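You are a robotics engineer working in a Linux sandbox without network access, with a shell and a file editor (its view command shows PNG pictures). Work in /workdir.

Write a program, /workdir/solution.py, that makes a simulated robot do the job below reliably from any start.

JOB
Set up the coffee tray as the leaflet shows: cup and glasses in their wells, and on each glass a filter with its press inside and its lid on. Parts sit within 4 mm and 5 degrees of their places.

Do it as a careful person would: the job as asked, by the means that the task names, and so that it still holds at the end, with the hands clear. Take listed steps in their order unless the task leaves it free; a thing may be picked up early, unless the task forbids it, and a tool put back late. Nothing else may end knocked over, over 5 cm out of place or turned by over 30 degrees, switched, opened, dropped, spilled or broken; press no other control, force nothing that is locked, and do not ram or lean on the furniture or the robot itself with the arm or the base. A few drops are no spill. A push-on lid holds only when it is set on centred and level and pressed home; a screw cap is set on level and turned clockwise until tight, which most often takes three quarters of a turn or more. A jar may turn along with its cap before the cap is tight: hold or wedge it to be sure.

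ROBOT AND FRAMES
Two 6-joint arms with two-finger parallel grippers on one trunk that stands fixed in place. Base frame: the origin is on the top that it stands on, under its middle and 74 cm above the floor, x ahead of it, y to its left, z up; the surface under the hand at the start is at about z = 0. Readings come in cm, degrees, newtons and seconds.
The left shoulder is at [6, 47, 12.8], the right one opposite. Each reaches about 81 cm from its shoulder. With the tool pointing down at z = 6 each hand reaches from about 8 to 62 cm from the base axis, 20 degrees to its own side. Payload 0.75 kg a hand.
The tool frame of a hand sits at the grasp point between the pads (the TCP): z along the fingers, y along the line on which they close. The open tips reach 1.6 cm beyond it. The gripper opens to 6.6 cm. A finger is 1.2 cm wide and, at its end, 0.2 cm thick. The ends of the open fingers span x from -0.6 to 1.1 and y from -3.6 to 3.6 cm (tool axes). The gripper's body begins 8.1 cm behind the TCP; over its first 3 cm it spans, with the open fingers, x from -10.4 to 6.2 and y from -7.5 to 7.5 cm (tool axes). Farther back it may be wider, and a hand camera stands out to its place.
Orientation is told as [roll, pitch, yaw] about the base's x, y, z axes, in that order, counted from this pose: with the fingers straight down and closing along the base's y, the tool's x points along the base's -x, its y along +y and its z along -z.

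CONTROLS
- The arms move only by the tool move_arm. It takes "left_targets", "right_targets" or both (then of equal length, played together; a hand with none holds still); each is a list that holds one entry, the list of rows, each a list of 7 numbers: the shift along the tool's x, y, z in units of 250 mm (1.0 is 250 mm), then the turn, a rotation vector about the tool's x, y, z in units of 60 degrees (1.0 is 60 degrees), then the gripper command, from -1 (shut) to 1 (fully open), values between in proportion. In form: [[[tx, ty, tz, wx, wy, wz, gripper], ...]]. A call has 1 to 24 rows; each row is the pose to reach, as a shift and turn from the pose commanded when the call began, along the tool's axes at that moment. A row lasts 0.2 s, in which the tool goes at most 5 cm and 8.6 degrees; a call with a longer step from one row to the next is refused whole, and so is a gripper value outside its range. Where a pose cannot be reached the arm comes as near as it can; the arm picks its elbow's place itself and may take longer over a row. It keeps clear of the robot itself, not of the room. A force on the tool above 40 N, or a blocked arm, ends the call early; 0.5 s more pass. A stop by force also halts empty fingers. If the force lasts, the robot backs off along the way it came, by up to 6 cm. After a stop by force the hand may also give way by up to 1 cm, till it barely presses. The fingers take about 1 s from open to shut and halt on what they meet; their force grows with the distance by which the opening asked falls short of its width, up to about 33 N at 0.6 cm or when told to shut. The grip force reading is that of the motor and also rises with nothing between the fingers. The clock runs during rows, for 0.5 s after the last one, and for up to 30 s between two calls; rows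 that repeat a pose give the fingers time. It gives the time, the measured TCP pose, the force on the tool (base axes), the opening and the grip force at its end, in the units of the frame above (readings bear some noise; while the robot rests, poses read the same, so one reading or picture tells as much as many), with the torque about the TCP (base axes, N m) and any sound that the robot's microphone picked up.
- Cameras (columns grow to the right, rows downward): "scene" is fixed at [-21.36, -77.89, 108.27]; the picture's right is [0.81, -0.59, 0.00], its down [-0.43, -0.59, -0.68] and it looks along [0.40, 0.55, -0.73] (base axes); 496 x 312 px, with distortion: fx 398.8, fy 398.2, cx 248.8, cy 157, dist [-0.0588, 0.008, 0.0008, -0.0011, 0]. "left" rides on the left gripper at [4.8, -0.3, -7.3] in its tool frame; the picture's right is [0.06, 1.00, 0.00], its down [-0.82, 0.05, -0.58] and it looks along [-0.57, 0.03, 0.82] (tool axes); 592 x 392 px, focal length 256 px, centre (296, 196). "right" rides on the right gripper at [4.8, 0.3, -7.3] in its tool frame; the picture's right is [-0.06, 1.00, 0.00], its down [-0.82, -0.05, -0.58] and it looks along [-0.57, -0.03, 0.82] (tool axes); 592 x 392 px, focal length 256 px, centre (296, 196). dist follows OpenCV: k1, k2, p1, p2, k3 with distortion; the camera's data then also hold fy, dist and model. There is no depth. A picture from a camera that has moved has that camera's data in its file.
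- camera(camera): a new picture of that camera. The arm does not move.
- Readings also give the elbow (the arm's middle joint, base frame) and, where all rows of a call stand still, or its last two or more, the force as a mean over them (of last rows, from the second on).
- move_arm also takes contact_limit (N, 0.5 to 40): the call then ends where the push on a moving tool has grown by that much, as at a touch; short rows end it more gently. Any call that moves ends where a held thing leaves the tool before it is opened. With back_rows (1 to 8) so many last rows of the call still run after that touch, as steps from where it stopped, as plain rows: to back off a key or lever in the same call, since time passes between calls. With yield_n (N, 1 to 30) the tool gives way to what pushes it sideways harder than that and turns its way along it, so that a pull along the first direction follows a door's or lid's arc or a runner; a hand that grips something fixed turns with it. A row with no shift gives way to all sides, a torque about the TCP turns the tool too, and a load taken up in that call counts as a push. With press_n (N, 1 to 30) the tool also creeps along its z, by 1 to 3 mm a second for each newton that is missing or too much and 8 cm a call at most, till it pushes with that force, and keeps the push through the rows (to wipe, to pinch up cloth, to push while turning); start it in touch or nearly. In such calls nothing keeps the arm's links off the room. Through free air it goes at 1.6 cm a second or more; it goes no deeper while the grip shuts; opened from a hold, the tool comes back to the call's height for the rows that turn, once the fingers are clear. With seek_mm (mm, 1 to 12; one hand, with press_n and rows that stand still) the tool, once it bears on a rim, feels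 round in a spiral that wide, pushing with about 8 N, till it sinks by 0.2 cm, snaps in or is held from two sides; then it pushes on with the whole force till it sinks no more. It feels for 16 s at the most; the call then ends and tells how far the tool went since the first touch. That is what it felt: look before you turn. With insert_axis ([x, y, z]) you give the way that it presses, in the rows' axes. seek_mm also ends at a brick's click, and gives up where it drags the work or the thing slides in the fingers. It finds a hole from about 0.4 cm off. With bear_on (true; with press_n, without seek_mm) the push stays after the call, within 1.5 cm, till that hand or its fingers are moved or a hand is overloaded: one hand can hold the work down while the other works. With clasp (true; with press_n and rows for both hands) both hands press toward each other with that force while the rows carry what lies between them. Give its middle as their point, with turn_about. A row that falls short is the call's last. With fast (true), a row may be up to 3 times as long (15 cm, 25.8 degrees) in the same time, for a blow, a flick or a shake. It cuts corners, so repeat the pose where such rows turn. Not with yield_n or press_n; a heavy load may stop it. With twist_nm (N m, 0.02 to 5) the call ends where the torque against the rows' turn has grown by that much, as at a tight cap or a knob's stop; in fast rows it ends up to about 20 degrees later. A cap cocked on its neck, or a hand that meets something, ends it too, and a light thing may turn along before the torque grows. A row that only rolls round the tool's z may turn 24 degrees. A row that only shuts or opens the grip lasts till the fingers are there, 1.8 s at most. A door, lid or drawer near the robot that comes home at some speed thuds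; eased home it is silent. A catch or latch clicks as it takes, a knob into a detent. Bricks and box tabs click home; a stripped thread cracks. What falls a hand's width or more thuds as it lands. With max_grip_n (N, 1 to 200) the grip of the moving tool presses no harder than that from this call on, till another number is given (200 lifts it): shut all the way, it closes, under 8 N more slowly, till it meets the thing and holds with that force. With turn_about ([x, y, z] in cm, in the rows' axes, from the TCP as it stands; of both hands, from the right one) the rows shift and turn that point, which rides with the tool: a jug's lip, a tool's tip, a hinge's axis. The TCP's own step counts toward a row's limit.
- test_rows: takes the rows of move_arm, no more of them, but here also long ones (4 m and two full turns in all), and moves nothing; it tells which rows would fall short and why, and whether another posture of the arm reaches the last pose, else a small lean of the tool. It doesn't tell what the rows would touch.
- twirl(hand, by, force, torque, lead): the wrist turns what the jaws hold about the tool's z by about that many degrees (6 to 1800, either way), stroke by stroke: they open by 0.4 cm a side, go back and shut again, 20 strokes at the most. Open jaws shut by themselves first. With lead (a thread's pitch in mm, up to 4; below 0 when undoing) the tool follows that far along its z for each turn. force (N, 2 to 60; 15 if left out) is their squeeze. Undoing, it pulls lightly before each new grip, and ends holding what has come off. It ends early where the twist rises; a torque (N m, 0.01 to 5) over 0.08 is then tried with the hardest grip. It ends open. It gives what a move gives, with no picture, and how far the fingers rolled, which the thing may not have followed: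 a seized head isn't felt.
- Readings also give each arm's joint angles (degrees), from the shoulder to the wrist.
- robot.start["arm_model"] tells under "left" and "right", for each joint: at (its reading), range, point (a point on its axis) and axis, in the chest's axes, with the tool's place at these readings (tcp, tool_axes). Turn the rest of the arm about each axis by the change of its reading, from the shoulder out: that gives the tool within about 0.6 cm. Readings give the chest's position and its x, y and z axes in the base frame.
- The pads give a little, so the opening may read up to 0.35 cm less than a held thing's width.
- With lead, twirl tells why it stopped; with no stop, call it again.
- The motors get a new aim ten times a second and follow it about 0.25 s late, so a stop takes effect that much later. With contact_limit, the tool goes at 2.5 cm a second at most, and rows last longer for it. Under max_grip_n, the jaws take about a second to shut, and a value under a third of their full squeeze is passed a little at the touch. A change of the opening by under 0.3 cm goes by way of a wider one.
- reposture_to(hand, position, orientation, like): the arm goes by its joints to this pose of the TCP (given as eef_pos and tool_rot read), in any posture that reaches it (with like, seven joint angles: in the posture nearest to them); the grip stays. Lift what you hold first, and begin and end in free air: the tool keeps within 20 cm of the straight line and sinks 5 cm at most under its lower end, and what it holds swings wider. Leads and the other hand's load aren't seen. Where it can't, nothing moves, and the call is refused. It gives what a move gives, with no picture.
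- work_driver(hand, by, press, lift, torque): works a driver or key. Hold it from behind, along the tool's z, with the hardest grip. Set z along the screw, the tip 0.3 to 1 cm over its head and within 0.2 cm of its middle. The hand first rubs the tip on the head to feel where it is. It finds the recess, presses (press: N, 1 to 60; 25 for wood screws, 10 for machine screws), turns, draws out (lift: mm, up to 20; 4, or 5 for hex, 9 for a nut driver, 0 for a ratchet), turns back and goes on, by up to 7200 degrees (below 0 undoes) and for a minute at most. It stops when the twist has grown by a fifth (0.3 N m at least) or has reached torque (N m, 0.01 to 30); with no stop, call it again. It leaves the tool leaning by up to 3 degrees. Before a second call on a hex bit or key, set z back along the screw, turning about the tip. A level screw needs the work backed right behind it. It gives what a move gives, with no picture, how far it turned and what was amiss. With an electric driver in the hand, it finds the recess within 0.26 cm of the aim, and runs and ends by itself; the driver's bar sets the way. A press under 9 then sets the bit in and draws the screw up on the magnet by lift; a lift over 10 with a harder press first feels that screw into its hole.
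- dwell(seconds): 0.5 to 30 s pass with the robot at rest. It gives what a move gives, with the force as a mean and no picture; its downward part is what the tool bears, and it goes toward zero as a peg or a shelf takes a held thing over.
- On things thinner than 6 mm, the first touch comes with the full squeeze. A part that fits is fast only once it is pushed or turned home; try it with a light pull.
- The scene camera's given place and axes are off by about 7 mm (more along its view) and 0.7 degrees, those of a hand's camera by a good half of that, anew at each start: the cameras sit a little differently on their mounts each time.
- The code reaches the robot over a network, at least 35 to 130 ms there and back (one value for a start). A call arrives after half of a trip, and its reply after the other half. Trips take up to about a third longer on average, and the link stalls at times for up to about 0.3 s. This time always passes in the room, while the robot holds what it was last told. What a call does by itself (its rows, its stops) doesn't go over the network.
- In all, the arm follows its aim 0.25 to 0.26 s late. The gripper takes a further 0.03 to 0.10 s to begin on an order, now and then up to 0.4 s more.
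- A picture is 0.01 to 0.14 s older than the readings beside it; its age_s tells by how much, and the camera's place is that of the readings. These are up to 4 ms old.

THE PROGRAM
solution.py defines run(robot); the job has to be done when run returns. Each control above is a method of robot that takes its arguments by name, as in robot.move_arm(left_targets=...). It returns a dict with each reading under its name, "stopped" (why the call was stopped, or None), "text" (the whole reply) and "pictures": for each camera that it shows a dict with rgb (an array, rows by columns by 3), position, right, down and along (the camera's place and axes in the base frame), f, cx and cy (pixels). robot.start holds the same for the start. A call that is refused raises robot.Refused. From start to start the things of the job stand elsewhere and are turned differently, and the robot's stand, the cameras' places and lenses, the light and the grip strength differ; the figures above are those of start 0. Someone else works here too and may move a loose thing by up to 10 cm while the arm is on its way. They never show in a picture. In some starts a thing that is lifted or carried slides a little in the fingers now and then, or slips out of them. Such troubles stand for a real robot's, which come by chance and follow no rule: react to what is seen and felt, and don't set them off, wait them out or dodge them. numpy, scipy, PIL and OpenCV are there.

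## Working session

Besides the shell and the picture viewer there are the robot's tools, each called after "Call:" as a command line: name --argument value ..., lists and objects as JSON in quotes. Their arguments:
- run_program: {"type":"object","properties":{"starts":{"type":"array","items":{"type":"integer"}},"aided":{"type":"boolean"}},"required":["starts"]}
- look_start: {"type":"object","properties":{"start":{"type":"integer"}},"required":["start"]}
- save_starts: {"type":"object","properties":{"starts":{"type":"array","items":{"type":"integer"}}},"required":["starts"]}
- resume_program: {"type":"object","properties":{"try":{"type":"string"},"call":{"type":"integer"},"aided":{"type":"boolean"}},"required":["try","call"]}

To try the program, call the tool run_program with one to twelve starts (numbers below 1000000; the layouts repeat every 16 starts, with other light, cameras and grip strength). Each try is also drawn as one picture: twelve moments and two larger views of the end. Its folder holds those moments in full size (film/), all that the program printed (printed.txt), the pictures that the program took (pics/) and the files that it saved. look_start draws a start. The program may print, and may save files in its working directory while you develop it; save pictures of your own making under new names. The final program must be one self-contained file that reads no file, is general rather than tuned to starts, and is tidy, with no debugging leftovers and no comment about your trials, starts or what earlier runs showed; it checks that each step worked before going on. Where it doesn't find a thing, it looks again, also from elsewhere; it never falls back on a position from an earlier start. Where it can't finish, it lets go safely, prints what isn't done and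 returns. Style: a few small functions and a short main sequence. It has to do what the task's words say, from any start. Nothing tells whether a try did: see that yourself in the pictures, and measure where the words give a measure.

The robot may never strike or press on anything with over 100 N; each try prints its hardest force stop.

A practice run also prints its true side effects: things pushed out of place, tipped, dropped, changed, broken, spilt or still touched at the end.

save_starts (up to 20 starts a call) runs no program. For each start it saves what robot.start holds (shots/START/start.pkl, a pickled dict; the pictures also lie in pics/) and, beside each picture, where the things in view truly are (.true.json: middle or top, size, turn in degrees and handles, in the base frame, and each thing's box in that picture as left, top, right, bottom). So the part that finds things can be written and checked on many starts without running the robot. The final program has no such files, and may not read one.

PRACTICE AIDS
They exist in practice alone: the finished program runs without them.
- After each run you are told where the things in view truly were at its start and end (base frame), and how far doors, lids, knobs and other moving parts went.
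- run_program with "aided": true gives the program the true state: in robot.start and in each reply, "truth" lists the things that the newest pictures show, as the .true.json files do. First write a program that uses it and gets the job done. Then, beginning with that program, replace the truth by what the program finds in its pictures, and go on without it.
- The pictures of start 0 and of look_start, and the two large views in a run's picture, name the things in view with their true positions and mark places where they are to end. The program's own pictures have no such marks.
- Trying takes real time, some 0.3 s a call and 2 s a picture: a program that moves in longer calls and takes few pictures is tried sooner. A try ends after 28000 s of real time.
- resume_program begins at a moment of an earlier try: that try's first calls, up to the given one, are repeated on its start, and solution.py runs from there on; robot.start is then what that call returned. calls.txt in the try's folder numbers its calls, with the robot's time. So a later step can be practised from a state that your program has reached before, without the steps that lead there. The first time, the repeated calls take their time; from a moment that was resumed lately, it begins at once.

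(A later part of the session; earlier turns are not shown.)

View /workdir/v.png

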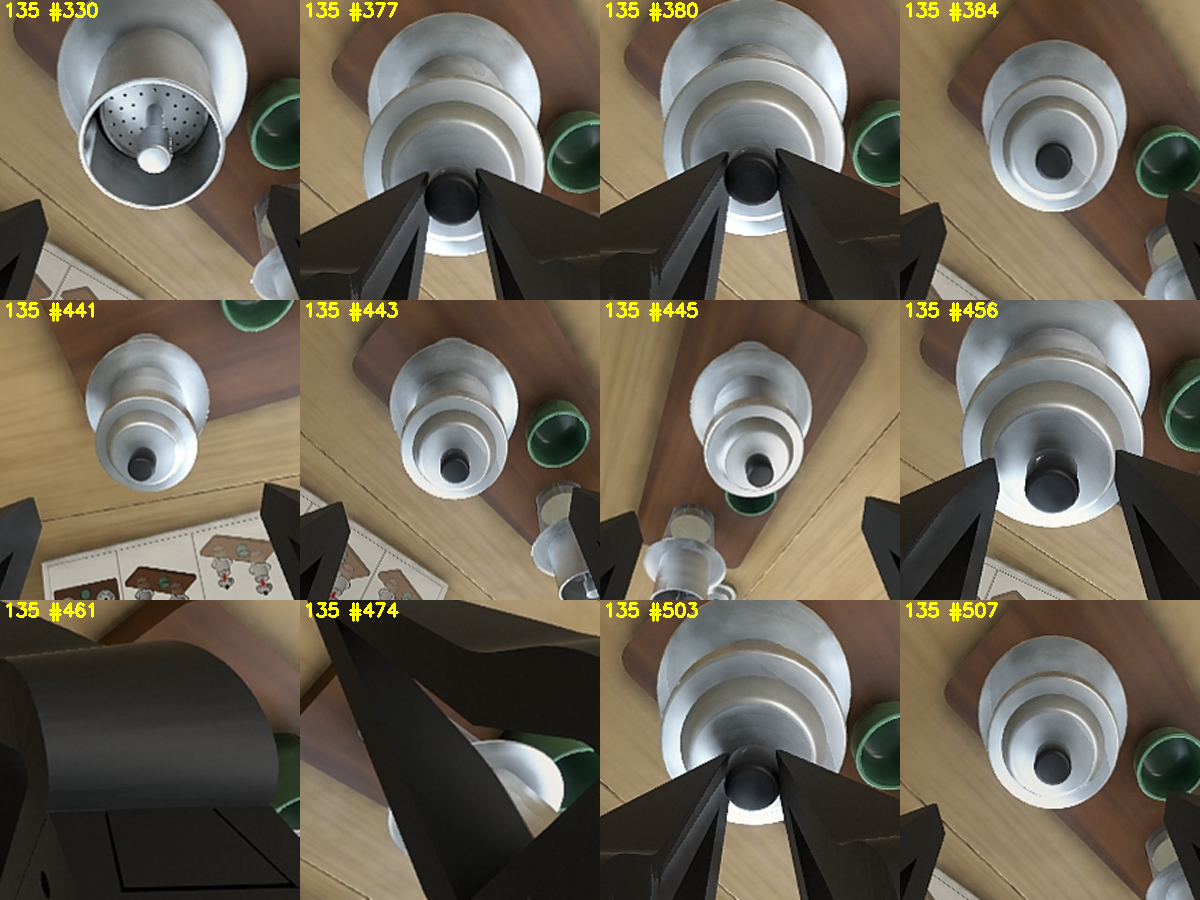

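```bash
cd /workdir && cmp solution.py dev/final_v3.py && ls runs/034_start124 | head; for f in runs/034_start1*/solution.py; do cmp -s $f solution.py || echo differs $f; done; grep -n "^import\|^from" solution.py; grep -n "open(\|np.load\|imread\|truth\|pickle\|sleep" solution.py; grep -n "#" solution.py | cut -c1-150 | grep -v -- "-----"; cat runs/034_start1*/printed.txt | sort | uniq -c
```

```text
calls.txt
film
film.png
pics
printed.txt
solution.py
8:from collections import namedtuple
9:from contextlib import suppress
10:from itertools import product
12:import cv2
13:import numpy as np
14:from scipy.optimize import least_squares
15:from scipy.spatial.transform import Rotation
23:JOINT_LOW = np.array([-170, -98, 28, -100, 20, -165])     # well inside the limits and off the singular postures
89:        self.errors = np.zeros(12)        # joint offsets, then the camera's shift and turn on its mount
91:        self.load, self.held = None, None      # the part in the fingers, and its pose in the tool's frame
209:LIGHT, GREY = 0, 1                # of a picture's three layers: log brightness, log blue/red, log green/red
210:BY_FINGER, BY_THING = 1, 2        # what hides a pixel
212:WIDE = (20, 14, 9, 5, 3, 2, 2)    # how far, in pixels, the rounds of a fit seek edges
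214:                   [-2.8, 0.7, -5.9], [2.2, 4.6, -3.0], [2.2, 4.6, -6.0]])      # corners; y counts from the pad
273:# An outline is an array of rows [point, direction, contrast]. The contrast weighs the layers so that their sum
274:# grows from the left of the direction to its right, which for a ring is from the inside to the outside.
340:METAL, DARK, GLAZE = (0, -0.6, 0), (0.35, 0, 0), (0, 0, -0.6)      # contrasts of edges
342:STEEL = ((-0.45, 0.2, 0.06), (1.0, 0.8, 0.3))                      # a range of colour, less the table's
354:        self.slopes = np.repeat([slopes[:-1], slopes[1:]], list(map(len, rings)), axis=1)     # below and above each edge
381:        self.upright = marks if shiny else [body] + marks         # shiny walls mirror the table and show no edge
498:RIMS = {"press": (0.15, 4.5), "lid": (0.4, 5.9)}                        # the grip of those that lie on their knobs
499:PINCHES = {"press": 1.5, "lid": 2.6}                                    # how far from the axis their edges are pinched
500:COUNTS = {"cup": 1, "glass": 2, "filter": 2, "press": 2, "lid": 2}      # in the leaflet's order
568:WELL, TRAY_SIDE = (0.5, 0, 0), (0.2, -0.2, 0.6)      # contrasts of edges
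569:RED_WOOD = (0, 4.4, -12.5)                           # weighs the layers: 0 for the table, 1 for the tray
681:GRIP_POINT = np.array([0.3, 0.0, 1.2])        # where a part's axis passes between the fingertips
708:        self.failures, self.searched = [], []       # the grips that have failed, and where lost parts were sought
845:SWEEP = [(0, 21), (30, 21), (60, 21), (90, 21), (80, 40), (60, 40), (40, 40), (20, 40), (0, 40)]     # bearing, radius
846:TRAY_STATIONS = [(6, 19, 0, 0), (4, 13, 65, 0), (10, 12, 0, 18), (4, 13, -65, 0), (9, 17, 0, -14)]   # back, height, twist, lean
1004:        doubt = 0.1 * (abs(slide) > 0.1) + 0.3 * np.hypot(*(pose - believed)[:2, 3])       # parts seldom slide sideways
1100:        stretch = max(42 - arm.joints_for(pose)[2], 0)          # with a straight elbow the readings are poor
1159:#       up to the first tilt a part falls back onto its foot; at the second it lies at rest
1323:        hide(views, [cup])          # its tea shows, so nothing lies on it
1416:    for shift in (0, 10, -10) * 5:          # each new attempt looks from other places
     12 The tray is set.
      1 the cup is not where it was
      2 the filter is not where it was
      2 the glass is not where it was
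      1 the lid does not sit as it should
```

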